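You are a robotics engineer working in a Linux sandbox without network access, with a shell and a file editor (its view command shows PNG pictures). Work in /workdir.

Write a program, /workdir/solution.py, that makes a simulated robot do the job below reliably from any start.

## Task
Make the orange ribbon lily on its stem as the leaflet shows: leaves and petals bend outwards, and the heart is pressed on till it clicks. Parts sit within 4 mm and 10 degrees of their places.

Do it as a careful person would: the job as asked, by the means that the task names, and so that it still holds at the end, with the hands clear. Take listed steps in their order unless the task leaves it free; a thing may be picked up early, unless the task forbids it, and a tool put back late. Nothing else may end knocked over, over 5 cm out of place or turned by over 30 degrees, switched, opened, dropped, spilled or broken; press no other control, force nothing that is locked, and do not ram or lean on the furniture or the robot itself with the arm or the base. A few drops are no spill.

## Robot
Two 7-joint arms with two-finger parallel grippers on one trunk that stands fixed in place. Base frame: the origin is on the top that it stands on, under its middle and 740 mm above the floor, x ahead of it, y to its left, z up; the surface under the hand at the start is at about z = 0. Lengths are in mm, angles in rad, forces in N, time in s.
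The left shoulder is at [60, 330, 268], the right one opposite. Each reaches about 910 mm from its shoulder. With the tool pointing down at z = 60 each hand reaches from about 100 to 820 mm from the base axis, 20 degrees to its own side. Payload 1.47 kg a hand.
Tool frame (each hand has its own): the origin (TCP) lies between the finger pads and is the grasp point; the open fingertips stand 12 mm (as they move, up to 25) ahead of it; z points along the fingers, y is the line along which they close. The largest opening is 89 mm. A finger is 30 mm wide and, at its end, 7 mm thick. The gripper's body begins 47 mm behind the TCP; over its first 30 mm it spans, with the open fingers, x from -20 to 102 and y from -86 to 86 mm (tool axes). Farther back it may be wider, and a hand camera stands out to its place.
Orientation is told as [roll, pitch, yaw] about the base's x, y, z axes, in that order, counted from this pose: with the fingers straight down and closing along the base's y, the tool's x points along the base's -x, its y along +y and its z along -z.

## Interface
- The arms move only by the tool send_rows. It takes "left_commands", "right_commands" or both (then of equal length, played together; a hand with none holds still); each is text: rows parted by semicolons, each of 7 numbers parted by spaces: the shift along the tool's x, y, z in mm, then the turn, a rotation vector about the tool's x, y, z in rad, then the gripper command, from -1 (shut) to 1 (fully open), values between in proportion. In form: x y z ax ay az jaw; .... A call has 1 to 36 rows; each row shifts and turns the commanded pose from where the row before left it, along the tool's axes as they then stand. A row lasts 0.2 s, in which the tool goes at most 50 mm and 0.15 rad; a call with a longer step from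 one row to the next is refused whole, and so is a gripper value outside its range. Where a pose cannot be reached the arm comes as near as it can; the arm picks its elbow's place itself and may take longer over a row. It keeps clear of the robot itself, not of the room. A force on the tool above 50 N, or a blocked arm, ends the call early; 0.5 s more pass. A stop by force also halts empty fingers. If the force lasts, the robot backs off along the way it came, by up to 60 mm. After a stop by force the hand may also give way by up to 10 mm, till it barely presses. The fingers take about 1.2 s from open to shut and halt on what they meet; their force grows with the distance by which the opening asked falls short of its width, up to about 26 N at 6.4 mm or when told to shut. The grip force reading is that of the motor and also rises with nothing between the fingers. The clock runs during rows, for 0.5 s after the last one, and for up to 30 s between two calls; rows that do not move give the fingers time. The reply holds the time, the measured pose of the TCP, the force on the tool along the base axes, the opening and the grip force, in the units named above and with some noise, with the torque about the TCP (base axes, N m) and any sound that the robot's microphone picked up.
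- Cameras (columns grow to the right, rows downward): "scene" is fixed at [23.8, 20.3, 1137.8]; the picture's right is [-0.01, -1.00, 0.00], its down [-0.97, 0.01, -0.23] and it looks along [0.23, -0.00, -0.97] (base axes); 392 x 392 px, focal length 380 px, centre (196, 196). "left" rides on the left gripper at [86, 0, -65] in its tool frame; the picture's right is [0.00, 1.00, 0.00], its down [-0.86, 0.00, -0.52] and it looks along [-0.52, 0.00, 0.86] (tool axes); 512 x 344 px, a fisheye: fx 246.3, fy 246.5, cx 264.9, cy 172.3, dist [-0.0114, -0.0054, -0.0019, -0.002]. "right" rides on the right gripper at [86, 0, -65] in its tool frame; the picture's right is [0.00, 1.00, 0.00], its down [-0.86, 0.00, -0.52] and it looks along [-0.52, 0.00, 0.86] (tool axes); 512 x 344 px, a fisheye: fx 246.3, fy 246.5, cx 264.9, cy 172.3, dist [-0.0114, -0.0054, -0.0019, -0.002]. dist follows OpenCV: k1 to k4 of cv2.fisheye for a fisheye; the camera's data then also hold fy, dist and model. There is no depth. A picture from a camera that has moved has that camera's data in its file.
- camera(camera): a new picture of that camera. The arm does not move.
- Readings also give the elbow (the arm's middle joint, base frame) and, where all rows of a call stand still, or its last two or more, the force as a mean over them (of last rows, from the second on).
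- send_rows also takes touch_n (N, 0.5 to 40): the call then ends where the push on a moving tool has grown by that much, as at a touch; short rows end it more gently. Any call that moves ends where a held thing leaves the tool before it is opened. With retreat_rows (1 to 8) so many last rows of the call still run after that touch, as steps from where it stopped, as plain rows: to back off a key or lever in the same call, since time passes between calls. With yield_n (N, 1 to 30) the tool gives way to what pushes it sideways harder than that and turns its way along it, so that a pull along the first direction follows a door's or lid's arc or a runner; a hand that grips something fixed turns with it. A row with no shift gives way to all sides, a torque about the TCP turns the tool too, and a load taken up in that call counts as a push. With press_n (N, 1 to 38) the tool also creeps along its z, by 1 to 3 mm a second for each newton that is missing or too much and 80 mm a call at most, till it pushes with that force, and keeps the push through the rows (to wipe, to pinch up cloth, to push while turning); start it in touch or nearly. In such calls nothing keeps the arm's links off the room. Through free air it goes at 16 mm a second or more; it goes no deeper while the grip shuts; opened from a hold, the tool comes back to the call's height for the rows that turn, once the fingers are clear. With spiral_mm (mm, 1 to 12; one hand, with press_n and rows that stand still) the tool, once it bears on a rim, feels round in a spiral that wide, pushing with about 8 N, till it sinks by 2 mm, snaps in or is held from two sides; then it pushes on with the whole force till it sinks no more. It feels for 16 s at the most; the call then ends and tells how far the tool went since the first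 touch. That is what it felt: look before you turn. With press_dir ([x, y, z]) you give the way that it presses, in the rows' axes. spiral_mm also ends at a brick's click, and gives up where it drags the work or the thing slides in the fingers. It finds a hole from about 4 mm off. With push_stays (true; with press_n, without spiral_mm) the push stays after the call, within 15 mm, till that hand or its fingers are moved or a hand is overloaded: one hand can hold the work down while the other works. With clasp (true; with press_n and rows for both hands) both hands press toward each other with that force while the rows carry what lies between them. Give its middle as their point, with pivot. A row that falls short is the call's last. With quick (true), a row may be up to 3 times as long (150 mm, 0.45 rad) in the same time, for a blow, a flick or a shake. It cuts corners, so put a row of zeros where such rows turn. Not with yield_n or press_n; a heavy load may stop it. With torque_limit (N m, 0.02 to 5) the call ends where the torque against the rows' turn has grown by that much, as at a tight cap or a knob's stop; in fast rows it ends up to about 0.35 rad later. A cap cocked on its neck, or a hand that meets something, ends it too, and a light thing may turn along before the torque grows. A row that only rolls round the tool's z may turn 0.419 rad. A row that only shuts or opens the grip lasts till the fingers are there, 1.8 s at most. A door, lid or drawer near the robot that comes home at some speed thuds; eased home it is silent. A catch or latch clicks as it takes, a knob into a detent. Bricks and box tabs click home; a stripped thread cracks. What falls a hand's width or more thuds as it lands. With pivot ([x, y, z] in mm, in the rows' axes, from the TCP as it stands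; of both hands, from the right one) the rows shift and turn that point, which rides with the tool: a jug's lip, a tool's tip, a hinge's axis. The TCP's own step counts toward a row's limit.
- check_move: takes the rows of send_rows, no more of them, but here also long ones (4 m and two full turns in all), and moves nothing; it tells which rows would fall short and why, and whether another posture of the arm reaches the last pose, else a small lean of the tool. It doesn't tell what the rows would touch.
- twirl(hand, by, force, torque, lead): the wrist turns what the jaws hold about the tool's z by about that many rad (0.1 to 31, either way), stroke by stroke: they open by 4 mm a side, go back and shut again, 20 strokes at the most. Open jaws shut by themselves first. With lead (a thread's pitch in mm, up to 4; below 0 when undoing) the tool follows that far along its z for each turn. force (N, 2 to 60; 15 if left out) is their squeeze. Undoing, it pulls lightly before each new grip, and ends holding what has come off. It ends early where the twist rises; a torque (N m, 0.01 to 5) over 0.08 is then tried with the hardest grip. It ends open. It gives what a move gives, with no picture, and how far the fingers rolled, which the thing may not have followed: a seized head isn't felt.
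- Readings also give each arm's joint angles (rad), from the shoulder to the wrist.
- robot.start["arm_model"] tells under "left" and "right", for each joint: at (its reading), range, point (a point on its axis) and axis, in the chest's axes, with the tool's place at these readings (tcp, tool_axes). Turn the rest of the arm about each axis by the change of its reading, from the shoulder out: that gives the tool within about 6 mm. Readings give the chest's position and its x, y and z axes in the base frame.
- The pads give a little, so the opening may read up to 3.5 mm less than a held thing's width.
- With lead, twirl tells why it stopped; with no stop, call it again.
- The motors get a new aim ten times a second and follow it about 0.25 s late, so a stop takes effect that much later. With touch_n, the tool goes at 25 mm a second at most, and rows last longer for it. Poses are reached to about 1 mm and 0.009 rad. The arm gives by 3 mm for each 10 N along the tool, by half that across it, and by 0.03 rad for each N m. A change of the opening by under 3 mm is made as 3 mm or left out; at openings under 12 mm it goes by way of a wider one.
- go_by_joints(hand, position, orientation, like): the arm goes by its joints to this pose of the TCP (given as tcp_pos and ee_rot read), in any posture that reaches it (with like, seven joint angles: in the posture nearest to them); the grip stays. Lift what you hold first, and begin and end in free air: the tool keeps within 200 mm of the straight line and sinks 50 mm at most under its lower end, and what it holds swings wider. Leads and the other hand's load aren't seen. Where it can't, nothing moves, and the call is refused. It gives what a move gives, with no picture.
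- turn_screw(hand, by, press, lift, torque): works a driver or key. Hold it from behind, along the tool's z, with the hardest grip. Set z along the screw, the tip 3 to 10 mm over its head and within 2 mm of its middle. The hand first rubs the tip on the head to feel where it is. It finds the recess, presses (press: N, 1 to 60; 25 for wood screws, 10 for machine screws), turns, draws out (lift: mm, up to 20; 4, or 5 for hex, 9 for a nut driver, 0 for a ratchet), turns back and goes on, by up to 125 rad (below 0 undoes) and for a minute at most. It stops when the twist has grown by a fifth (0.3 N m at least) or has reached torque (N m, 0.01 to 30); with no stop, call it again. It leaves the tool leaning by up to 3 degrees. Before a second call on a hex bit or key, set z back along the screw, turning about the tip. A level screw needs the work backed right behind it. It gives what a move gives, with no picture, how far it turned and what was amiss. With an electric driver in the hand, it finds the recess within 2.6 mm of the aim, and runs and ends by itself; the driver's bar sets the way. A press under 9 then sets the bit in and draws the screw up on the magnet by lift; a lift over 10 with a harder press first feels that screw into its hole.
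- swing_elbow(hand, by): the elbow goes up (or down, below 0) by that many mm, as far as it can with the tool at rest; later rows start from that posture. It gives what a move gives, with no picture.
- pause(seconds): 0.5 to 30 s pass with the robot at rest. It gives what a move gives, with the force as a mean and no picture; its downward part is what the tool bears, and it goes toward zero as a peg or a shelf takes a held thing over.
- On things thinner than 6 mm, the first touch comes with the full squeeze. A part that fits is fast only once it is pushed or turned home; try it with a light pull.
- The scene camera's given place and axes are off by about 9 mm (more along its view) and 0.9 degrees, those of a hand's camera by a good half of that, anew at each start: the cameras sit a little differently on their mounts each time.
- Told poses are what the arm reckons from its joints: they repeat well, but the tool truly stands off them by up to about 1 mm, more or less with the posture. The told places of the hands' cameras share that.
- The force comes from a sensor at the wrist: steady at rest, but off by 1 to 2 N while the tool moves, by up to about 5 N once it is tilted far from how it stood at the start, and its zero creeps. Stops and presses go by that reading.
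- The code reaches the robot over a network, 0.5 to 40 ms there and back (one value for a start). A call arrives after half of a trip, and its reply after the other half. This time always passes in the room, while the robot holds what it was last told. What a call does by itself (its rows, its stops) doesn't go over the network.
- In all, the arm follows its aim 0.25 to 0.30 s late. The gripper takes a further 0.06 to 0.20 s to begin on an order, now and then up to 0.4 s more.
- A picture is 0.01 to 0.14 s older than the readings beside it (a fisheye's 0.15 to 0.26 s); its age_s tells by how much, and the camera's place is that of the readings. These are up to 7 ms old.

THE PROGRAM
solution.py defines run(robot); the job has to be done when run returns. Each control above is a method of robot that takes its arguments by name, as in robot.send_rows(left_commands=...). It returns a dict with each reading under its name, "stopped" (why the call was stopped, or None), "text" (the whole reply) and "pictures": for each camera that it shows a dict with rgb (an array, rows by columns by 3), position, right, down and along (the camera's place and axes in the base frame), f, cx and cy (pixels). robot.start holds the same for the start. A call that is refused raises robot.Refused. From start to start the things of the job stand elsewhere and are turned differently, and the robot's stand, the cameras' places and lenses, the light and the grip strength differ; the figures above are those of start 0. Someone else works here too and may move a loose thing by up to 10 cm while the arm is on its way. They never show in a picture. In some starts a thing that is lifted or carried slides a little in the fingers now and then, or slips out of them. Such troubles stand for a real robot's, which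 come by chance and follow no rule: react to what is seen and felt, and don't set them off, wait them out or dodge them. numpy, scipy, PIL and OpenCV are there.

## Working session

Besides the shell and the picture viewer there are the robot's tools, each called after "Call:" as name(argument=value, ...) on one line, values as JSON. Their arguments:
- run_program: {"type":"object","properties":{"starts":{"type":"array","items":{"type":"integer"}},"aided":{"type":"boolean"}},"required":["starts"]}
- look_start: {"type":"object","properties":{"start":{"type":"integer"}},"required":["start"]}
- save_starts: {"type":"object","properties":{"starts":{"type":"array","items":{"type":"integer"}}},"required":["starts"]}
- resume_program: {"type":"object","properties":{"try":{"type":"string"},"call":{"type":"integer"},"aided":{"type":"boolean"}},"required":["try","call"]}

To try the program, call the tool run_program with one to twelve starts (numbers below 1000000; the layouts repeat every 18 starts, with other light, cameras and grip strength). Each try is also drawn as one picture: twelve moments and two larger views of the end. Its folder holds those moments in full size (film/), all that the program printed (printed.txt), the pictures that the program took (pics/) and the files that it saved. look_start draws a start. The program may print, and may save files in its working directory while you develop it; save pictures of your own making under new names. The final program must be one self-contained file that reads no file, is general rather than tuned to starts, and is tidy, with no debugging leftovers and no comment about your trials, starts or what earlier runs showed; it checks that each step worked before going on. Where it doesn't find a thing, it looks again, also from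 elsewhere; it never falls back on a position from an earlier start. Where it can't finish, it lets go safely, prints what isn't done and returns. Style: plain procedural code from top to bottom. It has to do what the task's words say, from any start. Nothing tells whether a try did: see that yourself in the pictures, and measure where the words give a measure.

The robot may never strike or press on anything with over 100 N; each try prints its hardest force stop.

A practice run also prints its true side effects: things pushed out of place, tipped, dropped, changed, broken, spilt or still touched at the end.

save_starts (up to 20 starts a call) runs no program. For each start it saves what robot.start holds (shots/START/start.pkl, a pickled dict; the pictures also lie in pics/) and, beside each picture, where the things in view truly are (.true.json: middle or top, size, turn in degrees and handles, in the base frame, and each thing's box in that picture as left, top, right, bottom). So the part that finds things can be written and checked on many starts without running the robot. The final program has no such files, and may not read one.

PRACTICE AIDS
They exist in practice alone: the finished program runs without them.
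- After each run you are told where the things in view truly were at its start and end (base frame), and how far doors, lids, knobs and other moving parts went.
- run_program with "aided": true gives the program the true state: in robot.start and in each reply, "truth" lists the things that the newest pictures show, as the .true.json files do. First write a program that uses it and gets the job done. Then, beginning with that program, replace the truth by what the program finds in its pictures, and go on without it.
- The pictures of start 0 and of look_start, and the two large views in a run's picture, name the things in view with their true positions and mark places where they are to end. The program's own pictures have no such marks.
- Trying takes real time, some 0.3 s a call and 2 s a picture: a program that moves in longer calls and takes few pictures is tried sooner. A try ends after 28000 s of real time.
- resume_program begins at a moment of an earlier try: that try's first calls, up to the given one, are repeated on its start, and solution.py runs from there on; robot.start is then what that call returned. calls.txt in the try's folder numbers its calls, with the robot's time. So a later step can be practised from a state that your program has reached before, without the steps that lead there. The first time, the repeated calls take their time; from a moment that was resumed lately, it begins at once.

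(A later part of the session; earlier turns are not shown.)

```bash
cd /workdir; cat src/a_math.py src/c_shapes.py src/d_vision.py
```

```text
import functools
import itertools

import cv2
import numpy as np
from scipy import ndimage
from scipy.interpolate import CubicSpline
from scipy.sparse.csgraph import connected_components
from scipy.spatial import cKDTree
from scipy.spatial.transform import Rotation

HANDS = ("left", "right")
X, Y, Z = np.eye(3)
DOWN = np.diag([-1.0, 1.0, -1.0])


# ---------------------------------------------------------------- poses (4 x 4 matrices, mm and rad)

def unit(v):
    return v / (np.linalg.norm(v, axis=-1, keepdims=True) + 1e-12)


def turn(vector):
    return Rotation.from_rotvec(vector).as_matrix()


def turn_vector(R):
    return Rotation.from_matrix(R).as_rotvec()


def pose(p=(0, 0, 0), R=np.eye(3)):
    T = np.eye(4)
    T[:3, :3], T[:3, 3] = R, p
    return T


def spin(axis, degrees):
    return pose(R=turn(axis * np.radians(degrees)))


def inverse(T):
    return pose(-T[:3, :3].T @ T[:3, 3], T[:3, :3].T)


def apply(T, points):
    return np.asarray(points) @ T[:3, :3].T + T[:3, 3]


def shifted(T, by):
    return pose(T[:3, 3] + by, T[:3, :3])


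def frame(p, z, x):
    """The pose at p whose z axis is z and whose x axis lies as near to x as it can."""
    z = unit(np.asarray(z, float))
    y = unit(np.cross(z, x))
    return pose(p, np.column_stack([np.cross(y, z), y, z]))


def gap(A, B):
    """Distance in mm and angle in degrees between two poses."""
    angle = np.linalg.norm(turn_vector(A[:3, :3].T @ B[:3, :3]))
    return np.linalg.norm(A[:3, 3] - B[:3, 3]), np.degrees(angle)


def angle_about(axis, a, b):
    """The turn about the axis that takes the direction a to the direction b."""
    flat = np.sum(a * b, -1) - np.sum(a * axis, -1) * np.sum(b * axis, -1)
    return np.arctan2(np.sum(np.cross(a, b) * axis, -1), flat)


def times(R, v):
    return (R @ v[..., None])[..., 0]


# ---------------------------------------------------------------- the shapes of the things

PARTS = (["long leaf"] * 2 + ["short leaf"] * 2 + ["large ring", "small ring"] + ["wide petal"] * 6
         + ["upright petal"] * 4 + ["heart"])
# Length, bend at the root and at the tip in degrees, and half widths at the stations along the midrib.
STATIONS = (0, 0.1, 0.28, 0.5, 0.72, 0.9, 1)
BLADES = {"long leaf": (87.0, 23.9, 68.2, (4.0, 8.05, 12.13, 13.1, 9.8, 4.45, 0.45)),
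          "short leaf": (50.6, 39.7, 77.9, (3.7, 6.8, 9.9, 10.6, 8.03, 3.8, 0.68)),
          "wide petal": (64.8, 38.7, 76.6, (3.8, 8.9, 13.85, 15.12, 11.4, 5.28, 0.6)),
          "upright petal": (54.9, 17.3, 31.8, (3.6, 7.65, 11.25, 12.1, 9.1, 4.25, 0.6))}
# Radius, number of slots, their distance from the axis, and the radius of the hole's corners.
RINGS = {"large ring": (23.0, 6, 17.95, 5.4), "small ring": (14.5, 4, 10.15, 4.7)}
BUD = ((5.6, 19.6), (8.6, 23.6), (10.7, 29.6), (11.9, 35.6), (11.4, 38.0), (9.3, 40.0))
RACK_SLOTS = {"wide rack": [(x, y) for x in (-35, 50) for y in (-75, 0, 75)],
              "mixed rack": [(x, y) for x in (-45, 40) for y in (-87, -29, 29, 87)]}
RACK_HALF, RACK_HOLE = (128.0, 115.0), (-102, 0)
TAB, SLOT_DEPTH, RING_HEIGHT, RACK_HEIGHT = 11.0, 10.0, 13.0, 14.0
# The leaves' sockets by their turns about the stem: distance from it, bottom and top.
SOCKETS = {0: (20, 40.4, 53.4), 90: (7.1, 72.7, 85.5)}
SHOULDER, PIN_FOOT, PIN_TOP = 135.5, 160.6, 171.0
SHAPES = {}


def blade_point(kind, along, across):
    """Points of a blade (along: 0 to 1, across: -1 to 1); its tab stands on the origin and it bends towards x."""
    length, root, tip, widths = BLADES[kind]
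    root, tip = np.radians([root, tip])
    angle = root + (tip - root) * along
    radius = length / (tip - root)
    half = CubicSpline(STATIONS, widths)(along)
    cup = 0.26 * half * np.abs(across) ** 1.8
    x = radius * (np.cos(root) - np.cos(angle)) - cup * np.cos(angle)
    z = radius * (np.sin(angle) - np.sin(root)) + cup * np.sin(angle) + 18.3
    return np.stack(np.broadcast_arrays(x, half * across, z), -1)


def blade_pieces(kind):
    paint = GREEN if "leaf" in kind else RED
    along = (1 - np.cos(np.linspace(0, np.pi, 19))) / 4 + np.linspace(0, 0.5, 19)
    collar = [polygon(size, z, 12) * (2.0, 3.7, 1) for size, z in ((1, TAB), (1, 17.7), (0.4, 19.9))]
    return [loft(blade_point(kind, along[:, None], np.linspace(-1, 1, 7)), paint, False),
            loft(collar, paint), box((-1.2, -3, 0), (1.2, 3, TAB), GREEN)]


def ring_pieces(kind):
    radius, count, distance, hole = RINGS[kind]
    phase = 0.5 if count == 6 else 0
    top = RING_HEIGHT + 0.05
    pieces = [lathe([(radius - 2.3, 0), (radius, 3.1), (radius, RING_HEIGHT)], GREEN, 36),
              mark(polygon(hole, top, count, phase)), mark(polygon(hole, -0.05, count, phase)[::-1])]
    return pieces + [placed(spin(Z, 360 / count * k), mark(oblong(distance, 0, 1.95, 3.8, top))) for k in range(count)]


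def pot_pieces():
    pieces = [lathe([(53, 0), (62, 34.5), (62, 44.3), (56.8, 44.3), (56.8, 40.4)], CLAY, 48),
              lathe([(2.9, 40.4), (2.9, 127.3), (7, 133.9), (7, SHOULDER)], GREEN, 16),
              lathe([(4.65, SHOULDER), (4.65, 147.3)], GREEN, 6, 0.5),
              lathe([(3.75, 147.3), (3.75, PIN_FOOT)], GREEN, 4, 0.5),
              lathe([(2, PIN_FOOT), (2, PIN_TOP - 1), (1.2, PIN_TOP)], PLAIN, 12)]
    for angle in range(0, 360, 90):
        r, bottom, top = SOCKETS[angle % 180]
        pieces += [placed(spin(Z, angle), piece) for piece in
                   (box((r - 4.5, -6.15, bottom), (r + 4.5, 6.15, top)), mark(oblong(r, 0, 1.95, 3.75, top + 0.05)))]
    return pieces


def rack_pieces(kind):
    top = RACK_HEIGHT + 0.05
    pieces = [loft([oblong(0, 0, *RACK_HALF, z) for z in (0, RACK_HEIGHT)], PLAIN)]
    pieces += [mark(oblong(x, y, 1.9, 3.9, top)) for x, y in RACK_SLOTS[kind]]
    return pieces + [mark(polygon(5.8, top, 16) + (*RACK_HOLE, 0))] * (kind == "mixed rack")


def patches(shape, count=64):
    """A mesh cut down to a few spots of equal area, with their normals and paints."""
    corners = shape["V"][shape["F"]]
    area = np.linalg.norm(np.cross(corners[:, 1] - corners[:, 0], corners[:, 2] - corners[:, 0]), axis=1) / 2
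    area *= shape["paint"] != PLAIN
    face = np.searchsorted(np.cumsum(area), (np.arange(count) + 0.5) / count * area.sum())
    shares = np.random.default_rng(0).dirichlet((2, 2, 2), count)
    sheet = np.isin(face, np.flatnonzero(shape["sheet"]))
    return dict(points=np.einsum("nk,nkd->nd", shares, corners[face]), paint=shape["paint"][face],
                normal=shape["normal"][face] * np.where(sheet, 1, 0.5)[:, None] * area.sum() / count)


def surface_points(shape, spacing):
    """Points all over a mesh, about that far apart."""
    corners = shape["V"][shape["F"]]
    size = np.linalg.norm(corners - np.roll(corners, 1, 1), axis=2).max(1)
    counts = np.ceil(2 * size / spacing).astype(int)
    points = [shape["V"]]
    for count in np.unique(counts):
        shares = np.array([(i, j, count - i - j) for i in range(count + 1) for j in range(count + 1 - i)]) / count
        points.append((shares @ corners[counts == count]).reshape(-1, 3))
    points = np.vstack(points)
    return points[np.unique(np.round(points / spacing), axis=0, return_index=True)[1]]


def build_shapes():
    pieces = {kind: blade_pieces(kind) for kind in BLADES}
    pieces.update({kind: ring_pieces(kind) for kind in RINGS})
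    pieces["heart"] = [lathe([(4.9, 0), (4.9, 20.6)], GREEN, 16), lathe(BUD, RED, 16)]
    pieces["pot"] = pot_pieces()
    pieces.update({kind: rack_pieces(kind) for kind in RACK_SLOTS})
    for kind in pieces:
        shape = SHAPES[kind] = mesh(pieces[kind])
        if kind not in RACK_SLOTS:
            shape["sheet"] = np.arange(len(shape["F"])) < len(pieces[kind][0][1]) * (kind in BLADES)
            shape["points"], shape["patches"] = surface_points(shape, 2.0), patches(shape)
            shape["beads"] = surface_points(shape, 12.0)
            shape["colour"] = np.bincount(shape["patches"]["paint"]).argmax()


def thing_at(kind, T):
    return dict(kind=kind, shape=SHAPES[kind], T=T, home=kind == "pot", failures=0)


def middle_of(thing):
    return apply(thing["T"], thing["shape"]["middle"])


def sample_points(thing):
    return apply(thing["T"], thing["shape"]["patches"]["points"][::4])


def fingertip(opening):
    """How far the fingertips stand ahead of the TCP: they swing forward as they shut."""
    return np.sqrt(55 ** 2 - (opening / 2 - 9) ** 2) - 30


def gripper_boxes(opening):
    """Low and high corners of the boxes that make up a gripper, in its tool frame; the two fingers come first."""
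    y, tip = opening / 2, fingertip(opening)
    finger = [((-16, y, tip - 38), (16, y + 7, tip)), ((-8, y, tip - 50), (8, y + 13, tip - 11)),
              ((-14, min(y, 10), tip - 75), (14, y + 24, tip - 36)), ((-8, 0, -70), (8, y + 47, tip - 52))]
    boxes = []
    for low, high in finger:
        boxes += [(low, high), ((low[0], -high[1], low[2]), (high[0], -low[1], high[2]))]
    boxes += [((-22, -53, -80), (29, 53, -46)), ((-38, -53, -150), (38, 53, -70)), ((-59, -16, -117), (0, 16, -79)),
              ((70, -17, -97), (112, 17, -56)), ((0, -12, -150), (100, 12, -85)), ((-42, -56, -280), (42, 42, -150))]
    return np.array(boxes, float)


# ---------------------------------------------------------------- pictures, and fitting meshes to their edges

EDGE_BIAS = 0.2


def project(view, points):
    """Pixels of points of the base frame in a fisheye picture."""
    P = (points - view["camera"][:3, 3]) @ view["camera"][:3, :3]
    r = np.hypot(P[..., 0], P[..., 1]) + 1e-9
    angle = np.arctan2(r, P[..., 2])
    scale = angle * np.polyval(view["lens"], np.minimum(angle, 1.4) ** 2) / r
    return P[..., :2] * scale[..., None] * view["focal"] + view["centre"]


def rays(view, pixels):
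    """Directions in the base frame along which these pixels look."""
    xy = (np.asarray(pixels, float) - view["centre"]) / view["focal"]
    r = np.linalg.norm(xy, axis=-1) + 1e-9
    angle = r
    for _ in range(5):
        angle = r / np.polyval(view["lens"], np.minimum(angle, 1.4) ** 2)
    P = np.concatenate([xy * (np.sin(angle) / r)[..., None], np.cos(angle)[..., None]], -1)
    return P @ view["camera"][:3, :3].T


def sample(image, pixels):
    pixels = pixels.astype(np.float32)
    return cv2.remap(image, pixels[..., 0], pixels[..., 1], cv2.INTER_LINEAR, borderMode=cv2.BORDER_REPLICATE)


def pixel_index(view, points):
    """Row and column of the pixels that show these points; points out of the picture land on its border."""
    height, width = view["rgb"].shape[:2]
    pixels = np.clip(project(view, points) + 0.5, 0, (width - 1, height - 1)).astype(int)
    return pixels[..., 1], pixels[..., 0]


def ramp(value, low, high):
    return np.clip((value - low) / (high - low), 0, 1)


def paints(rgb):
    """For each paint, how much every pixel looks like it."""
    r, g, b = cv2.GaussianBlur(rgb, (0, 0), 0.6).transpose(2, 0, 1)
    red = ramp((r - 2 * g + b) / (r + g + 12), 0.07, 0.2) * ramp(r - g, 10, 22)
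    light = np.maximum(r, g)
    ground = cv2.GaussianBlur(cv2.morphologyEx(light, cv2.MORPH_CLOSE, np.ones((15, 15))), (0, 0), 2)
    dark = ramp(light / (ground + 1), 0.72, 0.5) * (1 - red)
    black = np.maximum(ramp(light, 80, 50) * (1 - red), dark)
    green = np.maximum(ramp((g - np.maximum(r, b)) / (g + 12), 0.06, 0.2), 0.85 * dark)
    return np.dstack([0 * r, red, green, black, ramp((r - g) / (r + g + 12), 0.1, 0.2)]).astype(np.float32)


def inside_picture(view, pixels):
    height, width = view["rgb"].shape[:2]
    return (np.all((pixels > 3) & (pixels < (width - 4, height - 4)), -1)
            & (np.linalg.norm(pixels - view["centre"], axis=-1) < 248))


def crossings(eye, points, triangles):
    """For each line of sight through a point: does it cross a triangle at all, and does it before the point?"""
    if not len(triangles) or not len(points):
        return np.zeros(len(points), bool), np.zeros(len(points), bool)
    P, corners = points - eye, triangles - eye
    axis = unit(unit(P).mean(0))
    cone = np.arccos(np.clip((unit(P) @ axis).min(), -1, 1))
    ways = unit(corners)
    span = np.linalg.norm(ways - np.roll(ways, 1, 1), axis=2).max(1)
    corners = corners[np.arccos(np.clip(ways @ axis, -1, 1)).min(1) < cone + 1.2 * span]
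    planes = np.cross(corners, np.roll(corners, -1, 1))
    planes /= np.sum(planes[:, 0] * corners[:, 2], 1)[:, None, None] + 1e-9
    u, v, w = (P @ planes[:, k].T for k in range(3))
    crossed = (u > 0) & (v > 0) & (w > 0)
    before = u + v + w > 1 + 0.8 / np.linalg.norm(P, axis=1)[:, None]
    return crossed.any(1), (crossed & before).any(1)


def triangles_of(things):
    return np.concatenate([np.zeros((0, 3, 3))] + [apply(T, shape["V"])[shape["F"]] for shape, T in things])


def outline(shape, T, view, cover, spacing):
    """Visible points on the edges of a mesh: in its frame, with their outward directions in the picture, and paints."""
    eye = view["camera"][:3, 3]
    facing = np.sum(shape["normal"] * (apply(inverse(T), eye) - shape["centroid"]), 1) > 0
    a, b = facing[shape["sides"]].T
    chosen = shape["rim"] | (a != b) | (shape["crease"] & a & b)
    ends = shape["V"][shape["edges"][chosen]]
    face = np.where(a, *shape["sides"].T)[chosen]
    pixels = project(view, apply(T, ends))
    length = np.linalg.norm(pixels[:, 1] - pixels[:, 0], axis=1) + 1e-6
    total = np.cumsum(length)
    along = np.arange(spacing / 2, total[-1], spacing)
    k = np.searchsorted(total, along)
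    way = ends[k, 1] - ends[k, 0]
    points = ends[k, 1] - way * ((total[k] - along) / length[k])[:, None]
    world = apply(T, points)
    out = unit(np.cross(way @ T[:3, :3].T, world - eye))
    out *= np.sign(np.sum(out * (world - apply(T, shape["centroid"][face[k]])), 1))[:, None]
    pixels = project(view, world)
    keep = inside_picture(view, pixels)
    backed, hidden = crossings(eye, world + 0.15 * out, triangles_of([(shape, T)]))
    keep &= ~hidden
    keep[keep] = ~crossings(eye, (world + 0.4 * out)[keep], cover)[1]
    tangent = unit(project(view, apply(T, points + 0.05 * unit(way))) - pixels)
    normal = tangent[:, ::-1] * (1, -1)
    normal *= np.sign(np.sum(normal * (project(view, world + 0.1 * out) - pixels), 1))[:, None]
    paint = np.where(backed, PLAIN, shape["paint"][face[k]])
    return points[keep], normal[keep], paint[keep]


def find_edges(view, pixels, normal, paint, reach):
    """Along each normal the likeliest edge within reach: its offset in pixels, and how much to trust it."""
    steps = np.arange(-reach - 2, reach + 2.1, 0.5)
    line = pixels[:, None] + steps[:, None] * normal[:, None]
    side = normal[:, None, ::-1] * (0.7, -0.7)
    colour = (sample(view["rgb"], line + side) + sample(view["rgb"], line - side)) / 2
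    slope = np.linalg.norm(colour[:, 4:] - colour[:, :-4] + colour[:, 3:-1] - colour[:, 1:-3], axis=2)
    rows = np.arange(len(pixels))
    painted = np.dstack([sample(view["paint"][..., :4], line), sample(view["paint"][..., 4], line)])[rows, :, paint]
    leaves = np.clip(painted[:, :-8] - painted[:, 8:], 0, 1)
    before, middle, after = slope[:, 1:-3], slope[:, 2:-2], slope[:, 3:-1]
    trust = np.where(paint[:, None] == PLAIN, 0.5, 0.15 + 0.85 * leaves) * middle / (middle + 40)
    trust *= (middle >= before) & (middle > after) & (middle > 12)
    k = np.argmax(trust * np.exp(-0.5 * (steps[4:-4] / (0.7 * reach)) ** 2), 1)
    before, middle, after = before[rows, k], middle[rows, k], after[rows, k]
    fraction = np.clip(0.5 * (before - after) / (before - 2 * middle + after - 1e-6), -0.5, 0.5)
    return steps[4:-4][k] + 0.5 * fraction, trust[rows, k]


def fit(things, views, reaches, gives, standing=()):
    """Move the things till their edges lie on those in the pictures.

    Each give tells how far a thing may turn about and shift along the base axes (degrees, mm). Every camera may be off
    by its view's slack, and is moved too. Returns for each thing and view the number of edge points that were found and looked for."""
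    count = 6 * len(things)
    stiffness = 1 / np.concatenate([*(np.r_[np.radians(give[:3]), give[3:]] for give in gives),
                                    np.repeat([view["slack"] for view in views], 3)]) ** 2
    total = np.zeros(len(stiffness))
    fixed = triangles_of([(thing["shape"], thing["T"]) for thing in standing])
    seen = np.zeros((len(things), len(views), 2))
    for reach in reaches:
        H, slope = np.diag(stiffness), -stiffness * total
        for i, thing in enumerate(things):
            rest = triangles_of([(rest["shape"], rest["T"]) for rest in things if rest is not thing])
            for j, view in enumerate(views):
                cover = np.concatenate([fixed, rest, view["cover"]])
                points, normal, paint = outline(thing["shape"], thing["T"], view, cover, max(1.5, reach / 1.5))
                if not len(points):
                    seen[i, j] = 0
                    continue
                world = apply(thing["T"], points)
                pixels = project(view, world)
                gradient = np.sum((project(view, world + 0.01 * np.eye(3)[:, None]) - pixels) * normal, 2).T / 0.01
                offset, trust = find_edges(view, pixels - EDGE_BIAS * normal * (paint > 0)[:, None], normal, paint, reach)
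                spread = max(0.4, reach / 3)
                weight = trust / (1 + (offset / spread) ** 2) ** 2 / spread ** 2
                if "focus" in thing:
                    weight /= 1 + (np.linalg.norm(points - thing["focus"], axis=1) / 30) ** 4
                J = np.hstack([np.cross(world - middle_of(thing), gradient), gradient, -gradient])
                rows = np.r_[6 * i:6 * i + 6, count + 3 * j:count + 3 * j + 3]
                H[np.ix_(rows, rows)] += J.T @ (J * weight[:, None])
                slope[rows] += J.T @ (weight * offset)
                seen[i, j] = np.sum((np.abs(offset) < 0.8) & (trust > 0.1)), len(points)
        step = np.linalg.solve(H, slope)
        total += step
        for thing, change in zip(things, step[:count].reshape(-1, 6)):
            middle = middle_of(thing)
            thing["T"] = pose(middle + change[3:], turn(change[:3])) @ pose(-middle) @ thing["T"]
        for view, change in zip(views, step[count:].reshape(-1, 3)):
            view["camera"] = shifted(view["camera"], change)
    if DEBUG: LAST[:] = views
    return seen


def support(seen):
    """The share of a thing's edge points that were found in the pictures."""
    found, sought = seen.reshape(-1, 2).sum(0)
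    return found / (sought + 5)


def silhouette(view, triangles, grow=0):
    """The pixels that these triangles cover."""
    image = np.zeros(view["rgb"].shape[:2], np.uint8)
    ahead = unit(triangles - view["camera"][:3, 3]) @ view["camera"][:3, 2] > 0.15
    for corners in np.round(8 * project(view, triangles[ahead.all(1)])).astype(np.int32):
        cv2.fillConvexPoly(image, corners, 1, shift=3)
    return cv2.dilate(image, cv2.getStructuringElement(cv2.MORPH_ELLIPSE, (2 * grow + 1,) * 2)) > 0
```

```bash
cd /workdir; cat src/f_room.py src/g_motion.py src/h_sight.py src/l_survey.py
```

```text
# ---------------------------------------------------------------- room to move

SOLIDS = {}
FIXED = ("stand", "pole", "camera", "left flange", "left foot", "right flange", "right foot")


def box_distance(points, low, high):
    """Distance from a box, negative inside it."""
    beyond = np.maximum(np.subtract(low, points), np.subtract(points, high))
    return np.linalg.norm(np.maximum(beyond, 0), axis=-1) + np.minimum(beyond.max(-1), 0)


def solid_distance(points, names=None):
    """Distance from the nearest solid. Solids are boxes, or upright cylinders round a box where they have a radius."""
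    nearest = np.full(points.shape[:-1], np.inf)
    for name in SOLIDS if names is None else names:
        T, low, high, radius = SOLIDS[name]
        local = apply(inverse(T), points)
        if radius:
            flat = box_distance(local[..., :2], low[:2], high[:2])
            local, low, high = np.stack([flat, local[..., 2]], -1), (-1000, low[2]), (radius, high[2])
        nearest = np.minimum(nearest, box_distance(local, low, high))
    return nearest


def set_up_room(start):
    """What is there before anything has been seen: the top, the robot's mounts, and a layer not yet looked into."""
    SOLIDS.clear()
    SOLIDS["table"] = pose(), (-2000, -2000, -100), (2000, 2000, 0), 0
    SOLIDS["stand"] = pose(), (-100, 0, 0), (0, 0, 110), 60
    SOLIDS["pole"] = pose(), (-150, -35, 0), (15, 35, 1200), 0
    SOLIDS["camera"] = pose(start["pictures"]["scene"]["position"]), (-90, -90, -40), (90, 90, 100), 0
    for hand in HANDS:
        foot = pose(ARMS[hand]["point"][1] * (1, 1, 0))
        SOLIDS[f"{hand} flange"] = foot, (0, 0, 0), (0, 0, 14), 65
        SOLIDS[f"{hand} foot"] = foot, (0, 0, 0), (0, 0, 150), 48
    SOLIDS["unknown"] = pose(), (170, -2000, 0), (2000, 2000, 200), 0


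def ball_gaps(centres, radii, others, other_radii):
    """For each posture, the least gap between two sets of balls."""
    squares = (np.sum(centres ** 2, -1)[..., None] + np.sum(others ** 2, -1)[:, None]
               - 2 * centres @ others.transpose(0, 2, 1))
    return (np.sqrt(np.maximum(squares, 0)) - radii[:, None] - other_radii).min((1, 2))


def arm_room(hand, joints, last=None, alone=False, obstacles=None):
    """For many postures, the room of the arm's balls up to a last one: to the solids, the other arm and a tree of
    obstacle points, and to the arm itself."""
    centres, radii = arm_balls(hand, joints)
    others, other_radii = arm_balls(other(hand), joints_now(other(hand))[None])
    moving, standing = slice(TRUNK - 2, last), slice(3 if alone else None)
    names = [name for name in SOLIDS if hand not in name and (name != "flower" or obstacles is None)]
    distance = solid_distance(centres[:, moving], names)
    if obstacles is not None:
        distance = np.minimum(distance, obstacles.query(centres[:, moving], distance_upper_bound=130)[0])
    mutual = ball_gaps(centres[:, moving], radii[moving], others[:, standing], other_radii[standing])
    own = ball_gaps(centres[:, WRIST:], radii[WRIST:], centres[:, :TRUNK], radii[:TRUNK])
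    return np.minimum((distance - radii[moving]).min(1), mutual), own


def joint_slack(hand, joints):
    limits = ARMS[hand]["range"]
    return np.minimum(joints - limits[:, 0], limits[:, 1] - joints).min(1)


def good_postures(hand, T, alone=False):
    """The postures for a tool pose that keep the arm clear, with their costs, the best first."""
    joints = postures(hand, T)
    if not len(joints):
        return joints, np.zeros(0)
    slack, (room, own) = joint_slack(hand, joints), arm_room(hand, joints, GRIPPER, alone)
    centres = arm_balls(hand, joints)[0]
    across = np.maximum(0, 80 - side(hand) * centres[:, TRUNK:GRIPPER, 1]).mean(1)
    cost = (2 - centres[:, ELBOW - 1, 2] / 300 + across / 40 + 10 * np.maximum(0, 0.35 - slack)
            + np.maximum(0, 50 - own) / 15 + np.maximum(0, 40 - room) / 10 + 0.2 * np.abs(joints[:, 2])
            + 0.5 * np.maximum(0, abs(joints[:, 4]) - 1.5) + 0.3 * np.maximum(0, np.abs(joints[:, 0]) - 1.8)
            + 4 * np.maximum(0, 0.75 - joints[:, 3]) + 5 * np.maximum(0, -0.85 - joints[:, 1]))
    order = [k for k in np.argsort(cost) if room[k] > 8 and own[k] > 15 and slack[k] > 0.08]
    return joints[order], cost[order]


# ---------------------------------------------------------------- moving the arms

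STATE = {}
FULL_OPENING = 89.0


def other(hand):
    return HANDS[1 - HANDS.index(hand)]


def side(hand):
    return 1 - 2 * HANDS.index(hand)


def reading(hand, name):
    return np.array(STATE["reply"][f"{hand}_{name}"], float)


def joints_now(hand):
    return reading(hand, "joint angles")


def tcp_now(hand):
    return pose(reading(hand, "tcp_pos"), Rotation.from_euler("xyz", reading(hand, "ee_rot")).as_matrix() @ DOWN)


def tool_of(hand, tcp):
    """The frame between the finger pads, which lies a little off the told TCP."""
    return shifted(tcp @ pose(STATE[hand]["offset"]), STATE[hand]["shift"])


def tcp_of(hand, tool):
    return shifted(tool @ pose(-STATE[hand]["offset"]), -STATE[hand]["shift"])


def tool_now(hand):
    return tool_of(hand, tcp_now(hand))


def aim(hand):
    return tool_of(hand, STATE[hand]["aim"])


def mount(hand):
    """The camera in the frame between the finger pads."""
    return pose(-STATE[hand]["offset"]) @ STATE[hand]["told mount"] @ STATE[hand]["error"]


def rows_through(hand, poses, step, angle=0.14):
    rows, here = [], STATE[hand]["aim"]
    for T in poses:
        T = tcp_of(hand, T)
        way, rotation = T[:3, 3] - here[:3, 3], turn_vector(here[:3, :3].T @ T[:3, :3])
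        count = int(max(1, np.ceil(np.linalg.norm(way) / step), np.ceil(np.linalg.norm(rotation) / angle)))
        for k in range(count):
            rows.append(np.r_[way @ here[:3, :3] @ turn(rotation * k / count), rotation] / count)
        here = T
    return rows, here


def commands(hand, rows):
    jaw = 2 * STATE[hand]["opening"] / FULL_OPENING - 1
    return {f"{hand}_commands": "; ".join(" ".join(f"{value:.6f}" for value in (*row, jaw)) for row in rows)}


def reachable(hand, *poses):
    rows, _ = rows_through(hand, poses, 150, 0.5)
    return "every row" in STATE["robot"].check_move(**commands(hand, rows))["text"]


def move(hand, *poses, step=40, still=2, **options):
    """Go through the poses on straight lines and come to rest; tell whether the last one was reached."""
    rows, end = rows_through(hand, poses, step)
    rows += [np.zeros(6)] * still
    for first in range(0, len(rows), 36):
        STATE["reply"] = STATE["robot"].send_rows(**commands(hand, rows[first:first + 36]), **options)
        if STATE["reply"]["stopped"]:
            break
    distance, angle = gap(tcp_now(hand), end)
    arrived = not STATE["reply"]["stopped"] and distance < 9 and angle < 4
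    STATE[hand]["aim"] = end if arrived else tcp_now(hand)
    carry(hand)
    return arrived


def carry(hand):
    """Keep the known pose of a held part with the hand; one that has slipped out is somewhere underneath."""
    if STATE[hand]["load"]:
        part, grip = STATE[hand]["load"]
        part["T"] = tool_now(hand) @ grip
        if reading(hand, "opening") < 0.5:
            if DEBUG: note('   SLIPPED OUT', part['kind'], middle_of(part))
            STATE[hand]["load"] = None
            part["T"] = shifted(part["T"], (15 - middle_of(part)[2]) * Z)


def set_opening(hand, opening):
    STATE[hand]["opening"] = float(np.clip(opening, 0, FULL_OPENING))
    move(hand, still=4)


def swing(hand, T, joints):
    """Go to a pose by the joints, in a given posture."""
    tcp = tcp_of(hand, T)
    if DEBUG: before = joints_now(hand)
    try:
        STATE["reply"] = STATE["robot"].go_by_joints(
            hand=hand, position=tcp[:3, 3].tolist(), like=joints.tolist(),
            orientation=Rotation.from_matrix(tcp[:3, :3] @ DOWN).as_euler("xyz").tolist())
    except STATE["robot"].Refused:
        if DEBUG: SWINGS.append((hand, joints_now(hand), joints, None, joints_now(other(hand))))
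        return False
    if DEBUG: SWINGS.append((hand, before, joints, joints_now(hand), joints_now(other(hand))))
    arrived = gap(tcp_now(hand), tcp)[0] < 5
    STATE[hand]["aim"] = tcp if arrived else tcp_now(hand)
    carry(hand)
    return arrived


def begin(robot):
    STATE.update({"robot": robot, "reply": robot.start, "arm costs": {}, "chance": np.random.default_rng(0), "stale": False})
    read_arms(robot.start)
    set_up_room(robot.start)
    for hand in HANDS:
        STATE[hand] = dict(aim=tcp_now(hand), opening=FULL_OPENING, offset=np.zeros(3), shift=np.zeros(3), error=pose(),
                           load=None)
        STATE[hand]["told mount"] = inverse(tcp_now(hand)) @ told_camera(robot.start["pictures"][hand])


# ---------------------------------------------------------------- taking pictures, and calibrating the cameras

def told_camera(picture):
    return frame(picture["position"], picture["along"], picture["right"])


def gripper_triangles(tool, opening, grow=0.5):
    pieces = [box(low - grow, high + grow) for low, high in gripper_boxes(opening)]
    return np.concatenate([apply(tool, V)[F] for V, F, _ in pieces])


def settle(view):
    """Work out where the camera and its gripper were, by the calibration as it stands."""
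    state = STATE[view["hand"]]
    view["camera"] = shifted(view["told"] @ state["error"], state["shift"])
    view["tool"] = view["camera"] @ inverse(mount(view["hand"]))
    view["cover"] = np.concatenate([gripper_triangles(view["tool"], view["opening"])[:12 * 9], view["other gripper"]])
    rows, columns = np.indices(view["rgb"].shape[:2])
    coloured = (view["paint"][..., RED] > 0.5) | (view["paint"][..., GREEN] > 0.9)
    view["open"] = inside_picture(view, np.dstack([columns, rows])) & (coloured | ~silhouette(view, view["cover"], 2))


def look(hand):
    picture = STATE["robot"].camera(camera=hand)["pictures"][hand]
    rgb = picture["rgb"].astype(np.float32)
    view = dict(hand=hand, rgb=rgb, paint=paints(rgb), told=told_camera(picture), slack=0.25,
                opening=reading(hand, "opening"), lens=np.r_[picture["dist"][::-1], 1],
                focal=np.array([picture["f"], picture["fy"]]), centre=np.array([picture["cx"], picture["cy"]]))
    view["other gripper"] = gripper_triangles(tool_now(other(hand)), reading(other(hand), "opening"), 1.0)
    settle(view)
    return view


def features(view):
    bright = (cv2.GaussianBlur(view["rgb"].max(2), (0, 0), 1.5) > 62).astype(np.uint8)
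    square = np.ones((13, 13), np.uint8)
    mask = cv2.erode(cv2.morphologyEx(bright, cv2.MORPH_CLOSE, square), square)
    sift = cv2.SIFT_create(contrastThreshold=0.01, enable_precise_upscale=True)
    spots, codes = sift.detectAndCompute(cv2.cvtColor(view["rgb"].astype(np.uint8), cv2.COLOR_RGB2GRAY), mask)
    keep = [k for k, spot in enumerate(spots) if spot.size < 7]
    ways = rays(view, [spots[k].pt for k in keep])
    return ways, np.sqrt(codes[keep] / codes[keep].sum(1, keepdims=True))


def matched_rays(views):
    """Pairs of views, and pairs of rays of theirs that look at the same spot."""
    found = [features(view) for view in views]
    pairs, ways = [], []
    for i, (a, codes_a) in enumerate(found):
        for j, (b, codes_b) in enumerate(found[:i]):
            alike = codes_a @ codes_b.T
            alike[np.abs(unit(np.cross(views[j]["camera"][:3, 3] - views[i]["camera"][:3, 3], a)) @ b.T) > 0.07] = 0
            second, best = np.sqrt(2 - 2 * np.clip(np.sort(alike, 1)[:, -2:].T, 0, 1))
            partner = alike.argmax(1)
            good = (best < 0.62 * second) & (best < 0.33) & (alike.argmax(0)[partner] == np.arange(len(a)))
            pairs += [(i, j)] * good.sum()
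            ways.append(np.stack([a[good], b[partner[good]]], 1))
    return np.array(pairs), np.concatenate(ways)


def ray_misses(eyes, ways):
    """By how many pixels each pair of rays misses each other."""
    planes = np.cross((eyes[:, 1] - eyes[:, 0])[:, None], ways)
    return 246 * np.sum(planes[:, 0] * ways[:, 1], 1) / np.linalg.norm(planes, axis=(1, 2))


def meeting_points(eyes, ways):
    """Where pairs of rays meet; those that cross too flatly are left out."""
    base, normal = eyes[:, 1] - eyes[:, 0], np.cross(ways[:, 0], ways[:, 1])
    sine = np.sum(normal ** 2, 1)
    along = np.sum(np.cross(base, ways[:, 1]) * normal, 1) / (sine + 1e-9)
    return (eyes[:, 0] + along[:, None] * ways[:, 0])[(sine > 0.04) & (along > 60) & (along < 900)]


def calibrate(views):
    """Find how each camera sits on its hand and how each arm stands to the other; return the spots seen in the room."""
    pairs, ways = matched_rays(views)
    cameras = np.array([view["camera"] for view in views])
    gives = np.r_[np.tile([0.03] * 3 + [15] * 3 + [2] * 3, 2), np.tile([0.001] * 3 + [0.5] * 3, len(views))]
    effect = np.zeros((len(views), 6, len(gives)))
    for k, view in enumerate(views):
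        first = 9 * HANDS.index(view["hand"])
        effect[k, :, first:first + 6] = np.kron(np.eye(2), cameras[k, :3, :3])
        effect[k, 3:, first + 6:first + 9] = np.eye(3)
        effect[k, :, 18 + 6 * k:24 + 6 * k] = np.eye(6)

    def moved(changes):
        turned = times(turn(changes[..., :3].reshape(-1, 3)), ways.reshape(-1, 3))
        return cameras[pairs, :3, 3] + changes[..., 3:], turned.reshape(ways.shape)

    values = np.zeros(len(gives))
    for spread in (5, 3, 2, 1, 0.5, 0.4, 0.3, 0.3):
        changes = (effect @ values)[pairs]
        miss = ray_misses(*moved(changes))
        slopes = np.array([ray_misses(*moved(changes + nudge)) - miss for nudge in 1e-5 * np.eye(12).reshape(12, 2, 6)])
        J = np.einsum("kn,nkp->np", slopes / 1e-5, effect[pairs].reshape(len(pairs), 12, -1))
        weight = 0.5 / (1 + (miss / spread) ** 2) ** 2 / spread ** 2
        values -= np.linalg.solve(J.T @ (J * weight[:, None]) + np.diag(gives ** -2.0),
                                  J.T @ (weight * miss) + values / gives ** 2)
    eyes, turned = moved((effect @ values)[pairs])
    good = np.abs(ray_misses(eyes, turned)) < 0.6
    for hand, found in zip(HANDS, values[:18].reshape(2, 9)):
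        STATE[hand]["error"] = STATE[hand]["error"] @ pose(found[3:6], turn(found[:3]))
        STATE[hand]["shift"] = STATE[hand]["shift"] + found[6:]
    for view, change in zip(views, values[18:].reshape(-1, 6)):
        view["told"] = pose(view["told"][:3, 3] + change[3:], turn(change[:3]) @ view["told"][:3, :3])
        settle(view)
    return meeting_points(eyes[good], turned[good])


def find_fingers(hand, views):
    """Measure where the fingers truly are on the hand; they look the same in all its pictures."""
    opening = views[0]["opening"]
    shape = mesh([box(np.maximum(low, (-15, -99, -99)), high, BLACK) for low, high in gripper_boxes(opening)[:4]])
    shape["crease"][:] = False
    knuckles = gripper_triangles(pose(), opening, 1.5)[12 * 4:12 * 9]
    fingers = dict(shape=shape, T=pose())
    own = [dict(view, camera=mount(hand), cover=knuckles, slack=0.01) for view in views]
    fit([fingers], own, (8, 6, 6, 4, 4, 3, 2, 2), [(0.01, 0.01, 0.01, 3, 3, 3)])
    STATE[hand]["offset"] = STATE[hand]["offset"] + fingers["T"][:3, 3]
    for view in views:
        settle(view)


# ---------------------------------------------------------------- looking the table over

# Where each hand looks from: x, y towards its own side, its turn, and how steeply the camera looks down.
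LOOKOUTS = ((420, 70, 0, 55), (400, 60, 170, 70), (250, 120, -10, 85), (330, 250, -90, 60), (430, 220, 45, 60),
            (400, 330, 0, 75), (400, 360, 175, 75), (330, 430, 90, 70), (370, 600, 0, 80), (330, 600, -90, 65),
            (290, 620, 170, 75), (180, 640, 90, 80))


def survey(height):
    """Pictures of the whole top from both hands."""
    views = []
    for hand in HANDS:
        park(other(hand))
        for x, y, yaw, steepness in LOOKOUTS:
            R = turn(Z * np.radians(yaw * side(hand))) @ turn(Y * np.radians(steepness - 59)) @ DOWN
            if go(hand, pose((x, y * side(hand), height), R)):
                views.append(look(hand))
    return views


def get_bearings():
    """Calibrate the cameras and find the pot, the racks, the furniture and the parts."""
    views = survey(290)
    spots = calibrate(views)
    for hand in HANDS:
        find_fingers(hand, [view for view in views if view["hand"] == hand])
    THINGS.extend([find_pot(views), *find_racks(views)])
    level = np.mean([thing["T"][2, 3] for thing in THINGS]) * Z
    for hand in HANDS:
        STATE[hand]["shift"] = STATE[hand]["shift"] - level
    for thing in THINGS:
        thing["T"] = shifted(thing["T"], -level)
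    for view in views:
        settle(view)
    find_furniture(views, spots - level)
    mark_solids()
    for part in find_parts(views, PARTS, THINGS, (0, -850, 0), (800, 850, 70)):
        THINGS.append(dict(part, T=grounded(part)[0]))
    find_clutter(spots - level)
    del SOLIDS["unknown"]
```

```bash
cd /workdir; cat src/i_find.py
```

```text
# ---------------------------------------------------------------- finding things

THINGS = []
FREE = (20, 20, 20, 10, 10, 10)
FLAT = (0.03, 0.03, 10, 10, 10, 2)


def agreement(views, masks, points, within=520):
    """For each point, the share of the views that show it in which it lies on their mask."""
    hits, shown = np.zeros(points.shape[:-1]), np.zeros(points.shape[:-1])
    for view, mask in zip(views, masks):
        index = pixel_index(view, points)
        clear = view["open"][index] & (np.linalg.norm(points - view["camera"][:3, 3], axis=-1) < within)
        hits += clear * mask[index]
        shown += clear
    return hits / np.maximum(shown, 2)


def level_grid(height, step):
    return np.dstack(np.broadcast_arrays(np.arange(-40, 900, step)[:, None], np.arange(-900, 900, step), float(height)))


def best_views(views, point, count):
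    """The nearest views that show the point freely."""
    around = point + 12 * np.vstack([np.eye(3), -np.eye(3)])
    showing = [view for view in views if view["open"][pixel_index(view, around)].all()]
    return sorted(showing, key=lambda view: np.linalg.norm(view["camera"][:3, 3] - point))[:count]


def channels(view):
    return cv2.GaussianBlur(view["rgb"], (0, 0), 1).transpose(2, 0, 1)


def best_fit(candidates, views, reaches, give, standing=()):
    """Fit each candidate, and return the one whose edges are found best."""
    for thing in candidates:
        seen = fit([thing], [dict(view) for view in views], reaches, [give], standing)
        thing["support"], thing["merit"] = support(seen), 1.5 * seen[..., 0].sum() - 0.5 * seen[..., 1].sum()
    return max(candidates, key=lambda thing: thing["merit"])


def find_pot(views):
    """The pot, found by its soil and its rim, and turned so that its sockets and the parts on it lie on their paints."""
    grid = level_grid(42, 4)
    soil = agreement(views, [(g > r - 4) & (b < 0.8 * g) & (g < 150) for r, g, b in map(channels, views)], grid)
    clay = agreement(views, [view["paint"][..., CLAY] > 0.5 for view in views], grid)
    radius = 4 * np.hypot(*np.mgrid[-16:17, -16:17])
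    disc, rim = radius < 54, abs(radius - 59.5) < 2.5
    filled = cv2.filter2D(soil, -1, disc / disc.sum()) + cv2.filter2D(clay - soil, -1, rim / rim.sum())
    centre = grid.reshape(-1, 3)[filled.argmax()]
    views = best_views(views, centre + 20 * Z, 6)
    if len(views) < 2:
        return None
    pot = best_fit([thing_at("pot", pose(centre * (1, 1, 0)))], views, (8, 5, 3), (0.03, 0.03, 0.03, 10, 10, 2))
    sockets = np.array([(x, y, 0) for x in (-2.5, 0, 2.5) for y in (-5, 0, 5)])
    groups = [(np.vstack([sockets + p for p in ((20, 0, 52), (-20, 0, 52), (0, 8, 84), (0, -8, 84))]), GREEN)]
    seated = [dict(thing, T=inverse(the("pot")["T"]) @ thing["T"]) for thing in THINGS if thing["home"] and thing["kind"] != "pot"]
    groups += [(sample_points(thing), thing["shape"]["colour"]) for thing in seated]
    turned = np.array([pot["T"] @ spin(Z, yaw) for yaw in range(360)])
    yaw = sum(agreement(views, [view["paint"][..., paint] for view in views], np.array([apply(T, points) for T in turned])).mean(1)
              for points, paint in groups).argmax()
    seated = [dict(thing, T=turned[yaw] @ thing["T"]) for thing in seated]
    pot = best_fit([thing_at("pot", turned[yaw] @ spin(Z, more)) for more in (-8, 0, 8)], views, (3, 2, 2, 1.5), FLAT, seated)
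    return pot if pot["support"] > 0.4 else None


def find_racks(views):
    step = 3
    grid = level_grid(RACK_HEIGHT, step)
    masks = [(np.abs(r - b) < 0.17 * g) & (g > 70) & (g < 190) for r, g, b in map(channels, views)]
    wood = agreement(views, [wooden(view) for view in views], grid)
    grey = agreement(views, masks, grid) - 2 * wood
    offsets = np.dstack(np.meshgrid(*[np.arange(-195, 196, step)] * 2, 0, indexing="ij")).reshape(131, 131, 3)
    scores, yaws = [], np.arange(-45, 45, 3)
    for yaw in yaws:
        beyond = (np.abs(apply(spin(Z, -yaw), offsets)[..., :2]) - RACK_HALF).max(2)
        top, border = beyond < 0, (beyond > 8) & (beyond < 25)
        scores.append(cv2.filter2D(grey, -1, top / top.sum()) + cv2.filter2D(wood, -1, border / border.sum()))
    scores, racks = np.array(scores), []
    while len(racks) < 2 and scores.max() > 1.1:
        k, row, column = np.unravel_index(scores.argmax(), scores.shape)
        centre = grid[row, column] * (1, 1, 0)
        scores[:, np.linalg.norm(grid - centre, axis=2) < 220] = 0
        near = best_views(views, centre, 7)
        T = best_fit([thing_at("wide rack", pose(centre) @ spin(Z, yaws[k]))], near, (8, 5, 3, 2), FLAT)["T"]
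        candidates = [thing_at(kind, T @ spin(Z, yaw)) for kind in RACK_SLOTS for yaw in (0, 180)]
        racks.append(best_fit(candidates, near, (2, 1.5), FLAT))
    return racks


def wooden(view):
    r, g, b = channels(view)
    return (r > 120) & (b < 0.8 * r) & (b > 0.45 * r) & (g > 0.76 * r) & (g < 0.94 * r)


def find_furniture(views, spots):
    """Mark as solids the leaflet, which is the plane with the most spots on it, and the wall right behind it."""
    grid = level_grid(0, 10)
    wood = agreement(views, [wooden(view) for view in views], grid, 700) > 0.5
    back = grid[wood.sum(1) > 15][-1, 0, 0] + 5
    spots = spots[box_distance(spots, (300, -500, 25), (back, 500, 330)) < 0]
    trios = spots[np.random.default_rng(0).integers(len(spots), size=(200, 3))]
    normals = unit(np.cross(trios[:, 1] - trios[:, 0], trios[:, 2] - trios[:, 0]))
    on = (np.abs(np.sum((spots - trios[:, :1]) * normals[:, None], 2)) < 3) & normals.any(1)[:, None]
    printed = spots[on[on.sum(1).argmax()]]
    normal = np.linalg.svd(printed - printed.mean(0), full_matrices=False)[2][2]
    board = frame(printed.mean(0), normal * np.sign(normal[2]), Z)
    printed = apply(inverse(board), printed)
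    across = np.arange(-400, 401, 2)
    foot = apply(board, across[:, None] * Y + X * (12 - board[2, 3]) / board[2, 0])
    runs = ndimage.label(agreement(views, [~wooden(view) for view in views], foot, 700) > 0.8)[0]
    width = np.r_[across[(runs == runs[len(runs) // 2]) & (runs > 0)], np.percentile(printed[:, 1], (1, 99))]
    top = np.percentile(printed[:, 0], 99) + 35
    SOLIDS["leaflet"] = board, (-300, width.min() - 3, -250), (top, width.max() + 3, 3), 0
    SOLIDS["wall"] = pose(), (min(back, apply(board, top * X)[0] + 40), -2000, -100), (2000, 2000, 2000), 0


def find_clutter(spots):
    """Mark as solids the heaps of spots above the top that belong to nothing known."""
    spots = spots[(spots[:, 2] > 18) & (spots[:, 2] < 300) & (spots[:, 0] > -40)]
    spots = spots[solid_distance(spots, [*FIXED, "wall", "leaflet"]) > 30]
    spots = spots[cKDTree([middle_of(thing)[:2] for thing in THINGS]).query(spots[:, :2])[0] > 100]
    spots = spots[cKDTree(spots).query_ball_point(spots, 40, return_length=True) > 3]
    while len(spots):
        heap = np.linalg.norm((spots - spots[0])[:, :2], axis=1) < 120
        SOLIDS[f"clutter {len(spots)}"] = pose(), spots[heap].min(0) * (1, 1, 0) - 55, spots[heap].max(0) + (55, 55, 35), 0
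        spots = spots[~heap]


def telling_pixels(view, things):
    """The pixels that neither the gripper nor one of these known things accounts for."""
    triangles = [apply(thing["T"], thing["shape"]["V"])[thing["shape"]["F"]] for thing in things]
    for k, thing in enumerate(things):
        if thing["kind"] in RACK_SLOTS:
            normal = thing["shape"]["normal"] @ thing["T"][:3, :3].T
            facing = np.sum(normal * (view["camera"][:3, 3] - triangles[k][:, 0]), 1) > 0
            triangles[k] = split(triangles[k][facing & (np.abs(normal[:, 2]) < 0.5)], 5)
    return view["open"] & ~silhouette(view, np.concatenate([np.zeros((0, 3, 3)), *triangles]), 1)


def split(triangles, rounds):
    """Cut long triangles in two again and again, so that they follow the fisheye's bent lines."""
    for _ in range(rounds):
        longest = np.linalg.norm(triangles - np.roll(triangles, -1, 1), axis=2).argmax(1)
        a, b, c = (triangles[np.arange(len(triangles)), (longest + k) % 3] for k in range(3))
        triangles = np.concatenate([np.stack([a, (a + b) / 2, c], 1), np.stack([(a + b) / 2, b, c], 1)])
    return triangles


def painted_cells(views, masks, low, high, size=3):
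    """The middles of the cells of space within a box that lie on the masks of at least two views."""
    cells = [np.zeros(0, int)]
    for view, mask in zip(views, masks):
        ways = rays(view, np.argwhere(mask)[:, ::-1]).astype(np.float32)
        eye = view["camera"][:3, 3]
        depths = np.arange(max(60, box_distance(eye, low, high)), 520, size, dtype=np.float32)
        points = (eye + ways * depths[:, None, None]).reshape(-1, 3)
        inside = np.round(points[np.all((points > low) & (points < high), 1)] / size).astype(int) + 500
        cells.append(np.unique(np.ravel_multi_index(inside.T, (1000,) * 3)))
    cells, counts = np.unique(np.concatenate(cells), return_counts=True)
    return (np.column_stack(np.unravel_index(cells[counts > 1], (1000,) * 3)) - 500.0) * size


def coverage(shape, views, maps, centres, turns):
    """For many poses of a mesh, the area in pixels that has its paint in the pictures, less the area that hasn't."""
    spots = shape["patches"]
    points = centres[:, None] + (spots["points"] - spots["points"].mean(0)) @ turns.transpose(0, 2, 1)
    normals = spots["normal"] @ turns.transpose(0, 2, 1)
    total = 0
    for view, image in zip(views, maps):
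        sight = centres.mean(0) - view["camera"][:3, 3]
        area = (np.abs(normals @ unit(sight)) + 0.2 * np.linalg.norm(spots["normal"], axis=1)) * (view["focal"][0] / np.linalg.norm(sight)) ** 2
        total = total + np.sum(area * image[(*pixel_index(view, points), spots["paint"])], 1)
    return total


def guesses(kind, views, centre, maps, count):
    """Distinct poses of a part near a point that cover its paint in the pictures well, with their coverage."""
    shape, generator = SHAPES[kind], np.random.default_rng(0)
    turns = Rotation.random(1500 if kind in BLADES else 300, random_state=0).as_matrix()
    score = coverage(shape, views, maps[0], np.tile(centre, (len(turns), 1)), turns)
    chosen = []
    for k in np.argsort(-score)[:200]:
        if len(chosen) < 14 and all(differ(kind, turns[k], turns[j]) > 30 for j in chosen):
            chosen.append(k)
    turns, centres, rows = turns[chosen], np.tile(centre, (len(chosen), 1)), np.arange(len(chosen))
    for level, spread in ((0, 5), (0, 4), (0, 3), (1, 2), (1, 1.5), (1, 1), (1, 0.7)):
        nudges = generator.normal(0, spread, (len(chosen), 30, 6)) * (np.arange(30) > 0)[:, None]
        centres = centres[:, None] + nudges[..., :3]
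        turns = turn(0.035 * nudges[..., 3:].reshape(-1, 3)).reshape(-1, 30, 3, 3) @ turns[:, None]
        score = coverage(shape, views, maps[level], centres.reshape(-1, 3), turns.reshape(-1, 3, 3)).reshape(-1, 30)
        best = score.argmax(1)
        centres, turns, score = centres[rows, best], turns[rows, best], score[rows, best]
    chosen = []
    for k in np.argsort(-score):
        if len(chosen) < count and all(differ(kind, turns[k], turns[j]) > 25 for j in chosen):
            chosen.append(k)
    pivot = shape["patches"]["points"].mean(0)
    return [(score[k], thing_at(kind, pose(centres[k], turns[k]) @ pose(-pivot))) for k in chosen]


def differ(kind, A, B):
    """The angle in degrees between two turns of a part; for round parts only their axes count."""
    cosine = (np.trace(A.T @ B) - 1) / 2 if kind in BLADES else A[:, 2] @ B[:, 2]
    return np.degrees(np.arccos(np.clip(cosine, -1, 1)))


def mark_solids():
    """Enter the racks and the room of the flower among the solids."""
    for thing in THINGS:
        if thing["kind"] in RACK_SLOTS:
            half = np.array([*RACK_HALF, RACK_HEIGHT])
            SOLIDS[thing["kind"]] = shifted(thing["T"], -thing["T"][2, 3] * Z), -half, half, 0
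        if thing["kind"] == "pot":
            SOLIDS["flower"] = thing["T"], (0, 0, 0), (0, 0, 200), 70


def whole_flower():
    """The pot and the parts on it as one thing."""
    pot = the("pot")["T"]
    pieces = [placed(inverse(pot) @ thing["T"], [thing["shape"][name] for name in ("V", "F", "paint")])
              for thing in THINGS if thing["home"]]
    return dict(kind="flower", shape=mesh(pieces), T=pot)


def neighbours(point, *but, things=THINGS):
    return [thing for thing in things if np.linalg.norm(middle_of(thing) - point) < 260
            and not any(thing is skipped for skipped in but)]


def best_ring(ring, views, standing):
    """A ring looks much the same both ways up and at any turn, so try them all."""
    kind, flip = ring["kind"], pose(RING_HEIGHT * Z) @ spin(X, 180)
    level = pose(middle_of(ring) - RING_HEIGHT / 2 * Z)
    rings = [thing_at(kind, T @ way) for T in (ring["T"], level) for way in (pose(), flip)]
    best_fit(rings, views, (4, 3, 2), FREE, standing)
    rings = [thing_at(kind, ring["T"] @ spin(Z, 90 / RINGS[kind][1] * k)) for ring in rings for k in range(4)]
    return best_fit(rings, views[:4], (2.5, 2, 1.5), FREE, standing)


def identify(views, centre, kinds, standing):
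    """The part of one of these kinds that best explains what the pictures show near a point."""
    maps = [[], []]
    for view in views:
        image = (2 * view["paint"][..., :3] ** (1, 1, 2) - 1) * telling_pixels(view, standing)[..., None]
        scale = view["focal"][0] / np.linalg.norm(centre - view["camera"][:3, 3])
        for level, blur in zip(maps, (2.5, 0.8)):
            level.append(cv2.GaussianBlur(image + 0.4 * (blur > 1), (0, 0), blur * scale))
    ranked = sorted((guess for kind in kinds for guess in guesses(kind, views, centre, maps, 4)), key=lambda g: -g[0])
    candidates = [thing for score, thing in ranked[:6] if score > min(0.6 * ranked[0][0], ranked[0][0] - 150)]
    best = best_fit(candidates, views, (5, 3, 2, 2), FREE, standing)
    if best["kind"] in RINGS:
        best = best_ring(best, views, standing)
    return best_fit([best], views, (2, 1.5), FREE, standing)


def find_parts(views, wanted, known, low, high):
    """Those parts on the list that the views show within a box, besides the known things."""
    found, wanted = [], list(wanted)
    telling = [telling_pixels(view, known) for view in views]
    for paint in (RED, GREEN):
        if not any(SHAPES[kind]["colour"] == paint for kind in wanted):
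            continue
        painted = [cv2.dilate(view["paint"][..., paint], np.ones((2, 2))) > 0.45 for view in views]
        sure = [(view["paint"][..., paint] > 0.55) & tells for view, tells in zip(views, telling)]
        points = painted_cells(views, sure, low, high)
        points = points[agreement(views, painted, points) > 0.6]
        points = points[solid_distance(points, [name for name in SOLIDS if name not in ("table", "unknown", "flower", *RACK_SLOTS)]) > np.clip(points[:, 2] / 2, 3, 20)]
        for _ in range(len(wanted) + 12):
            kinds = [kind for kind in dict.fromkeys(wanted) if SHAPES[kind]["colour"] == paint]
            fresh = agreement(views, [mask & tells for mask, tells in zip(painted, telling)], points)
            score = fresh - 1.5 * (1 - agreement(views, painted, points))
            points, score = points[score > 0.1], score[score > 0.1]
            if not kinds or len(points) < 6:
                break
            links = cKDTree(points).sparse_distance_matrix(cKDTree(points), 6.5, output_type="coo_matrix")
            peak = np.bincount(links.row, score[links.col] ** 3).argmax()
            groups = connected_components(links, directed=False)[1]
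            heap = (groups == groups[peak]) & (np.linalg.norm(points - points[peak], axis=1) < 50)
            centre = np.average(points[heap], 0, score[heap] ** 4)
            near = best_views(views, centre, 8)
            part = len(near) > 1 and identify(near, centre, kinds, neighbours(centre, things=known + found))
            if DEBUG: note('   heap', paint, heap.sum(), score[peak].round(2), centre, part and (part['kind'], round(part['support'], 2), round(part['merit']), middle_of(part)))
            if part and part["support"] > 0.6:
                found.append(part)
                wanted.remove(part["kind"])
                telling = [tells & telling_pixels(view, [part]) for view, tells in zip(views, telling)]
                heap &= np.linalg.norm(points - points[peak], axis=1) < 5
            points = points[~heap]
    return found


def in_slot(part):
    """Does the part stand in a rack?"""
    return part["T"][2, 2] > 0.97 and part["T"][2, 3] < 8 and solid_distance(part["T"][:3, 3], racks_known()) < -1


def racks_known():
    return [name for name in SOLIDS if name in RACK_SLOTS]


def grounded(part):
    """A part's pose set down on what it rests on, and by how much it was seen too high."""
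    T = part["T"]
    if part["kind"] == "heart":
        T = frame(T[:3, 3], T[:3, 2], Z if T[2, 2] < 0.9 else X)
    points = apply(T, part["shape"]["V"])
    over_rack = solid_distance(points * (1, 1, 0), racks_known()) < -2
    above = T[2, 3] - 4 if in_slot(part) else np.min(points[:, 2] - RACK_HEIGHT * over_rack) - 0.3 * (part["kind"] in BLADES)
    above = above if abs(above) < 3 else 0.0
    return shifted(T, -above * Z), above
```

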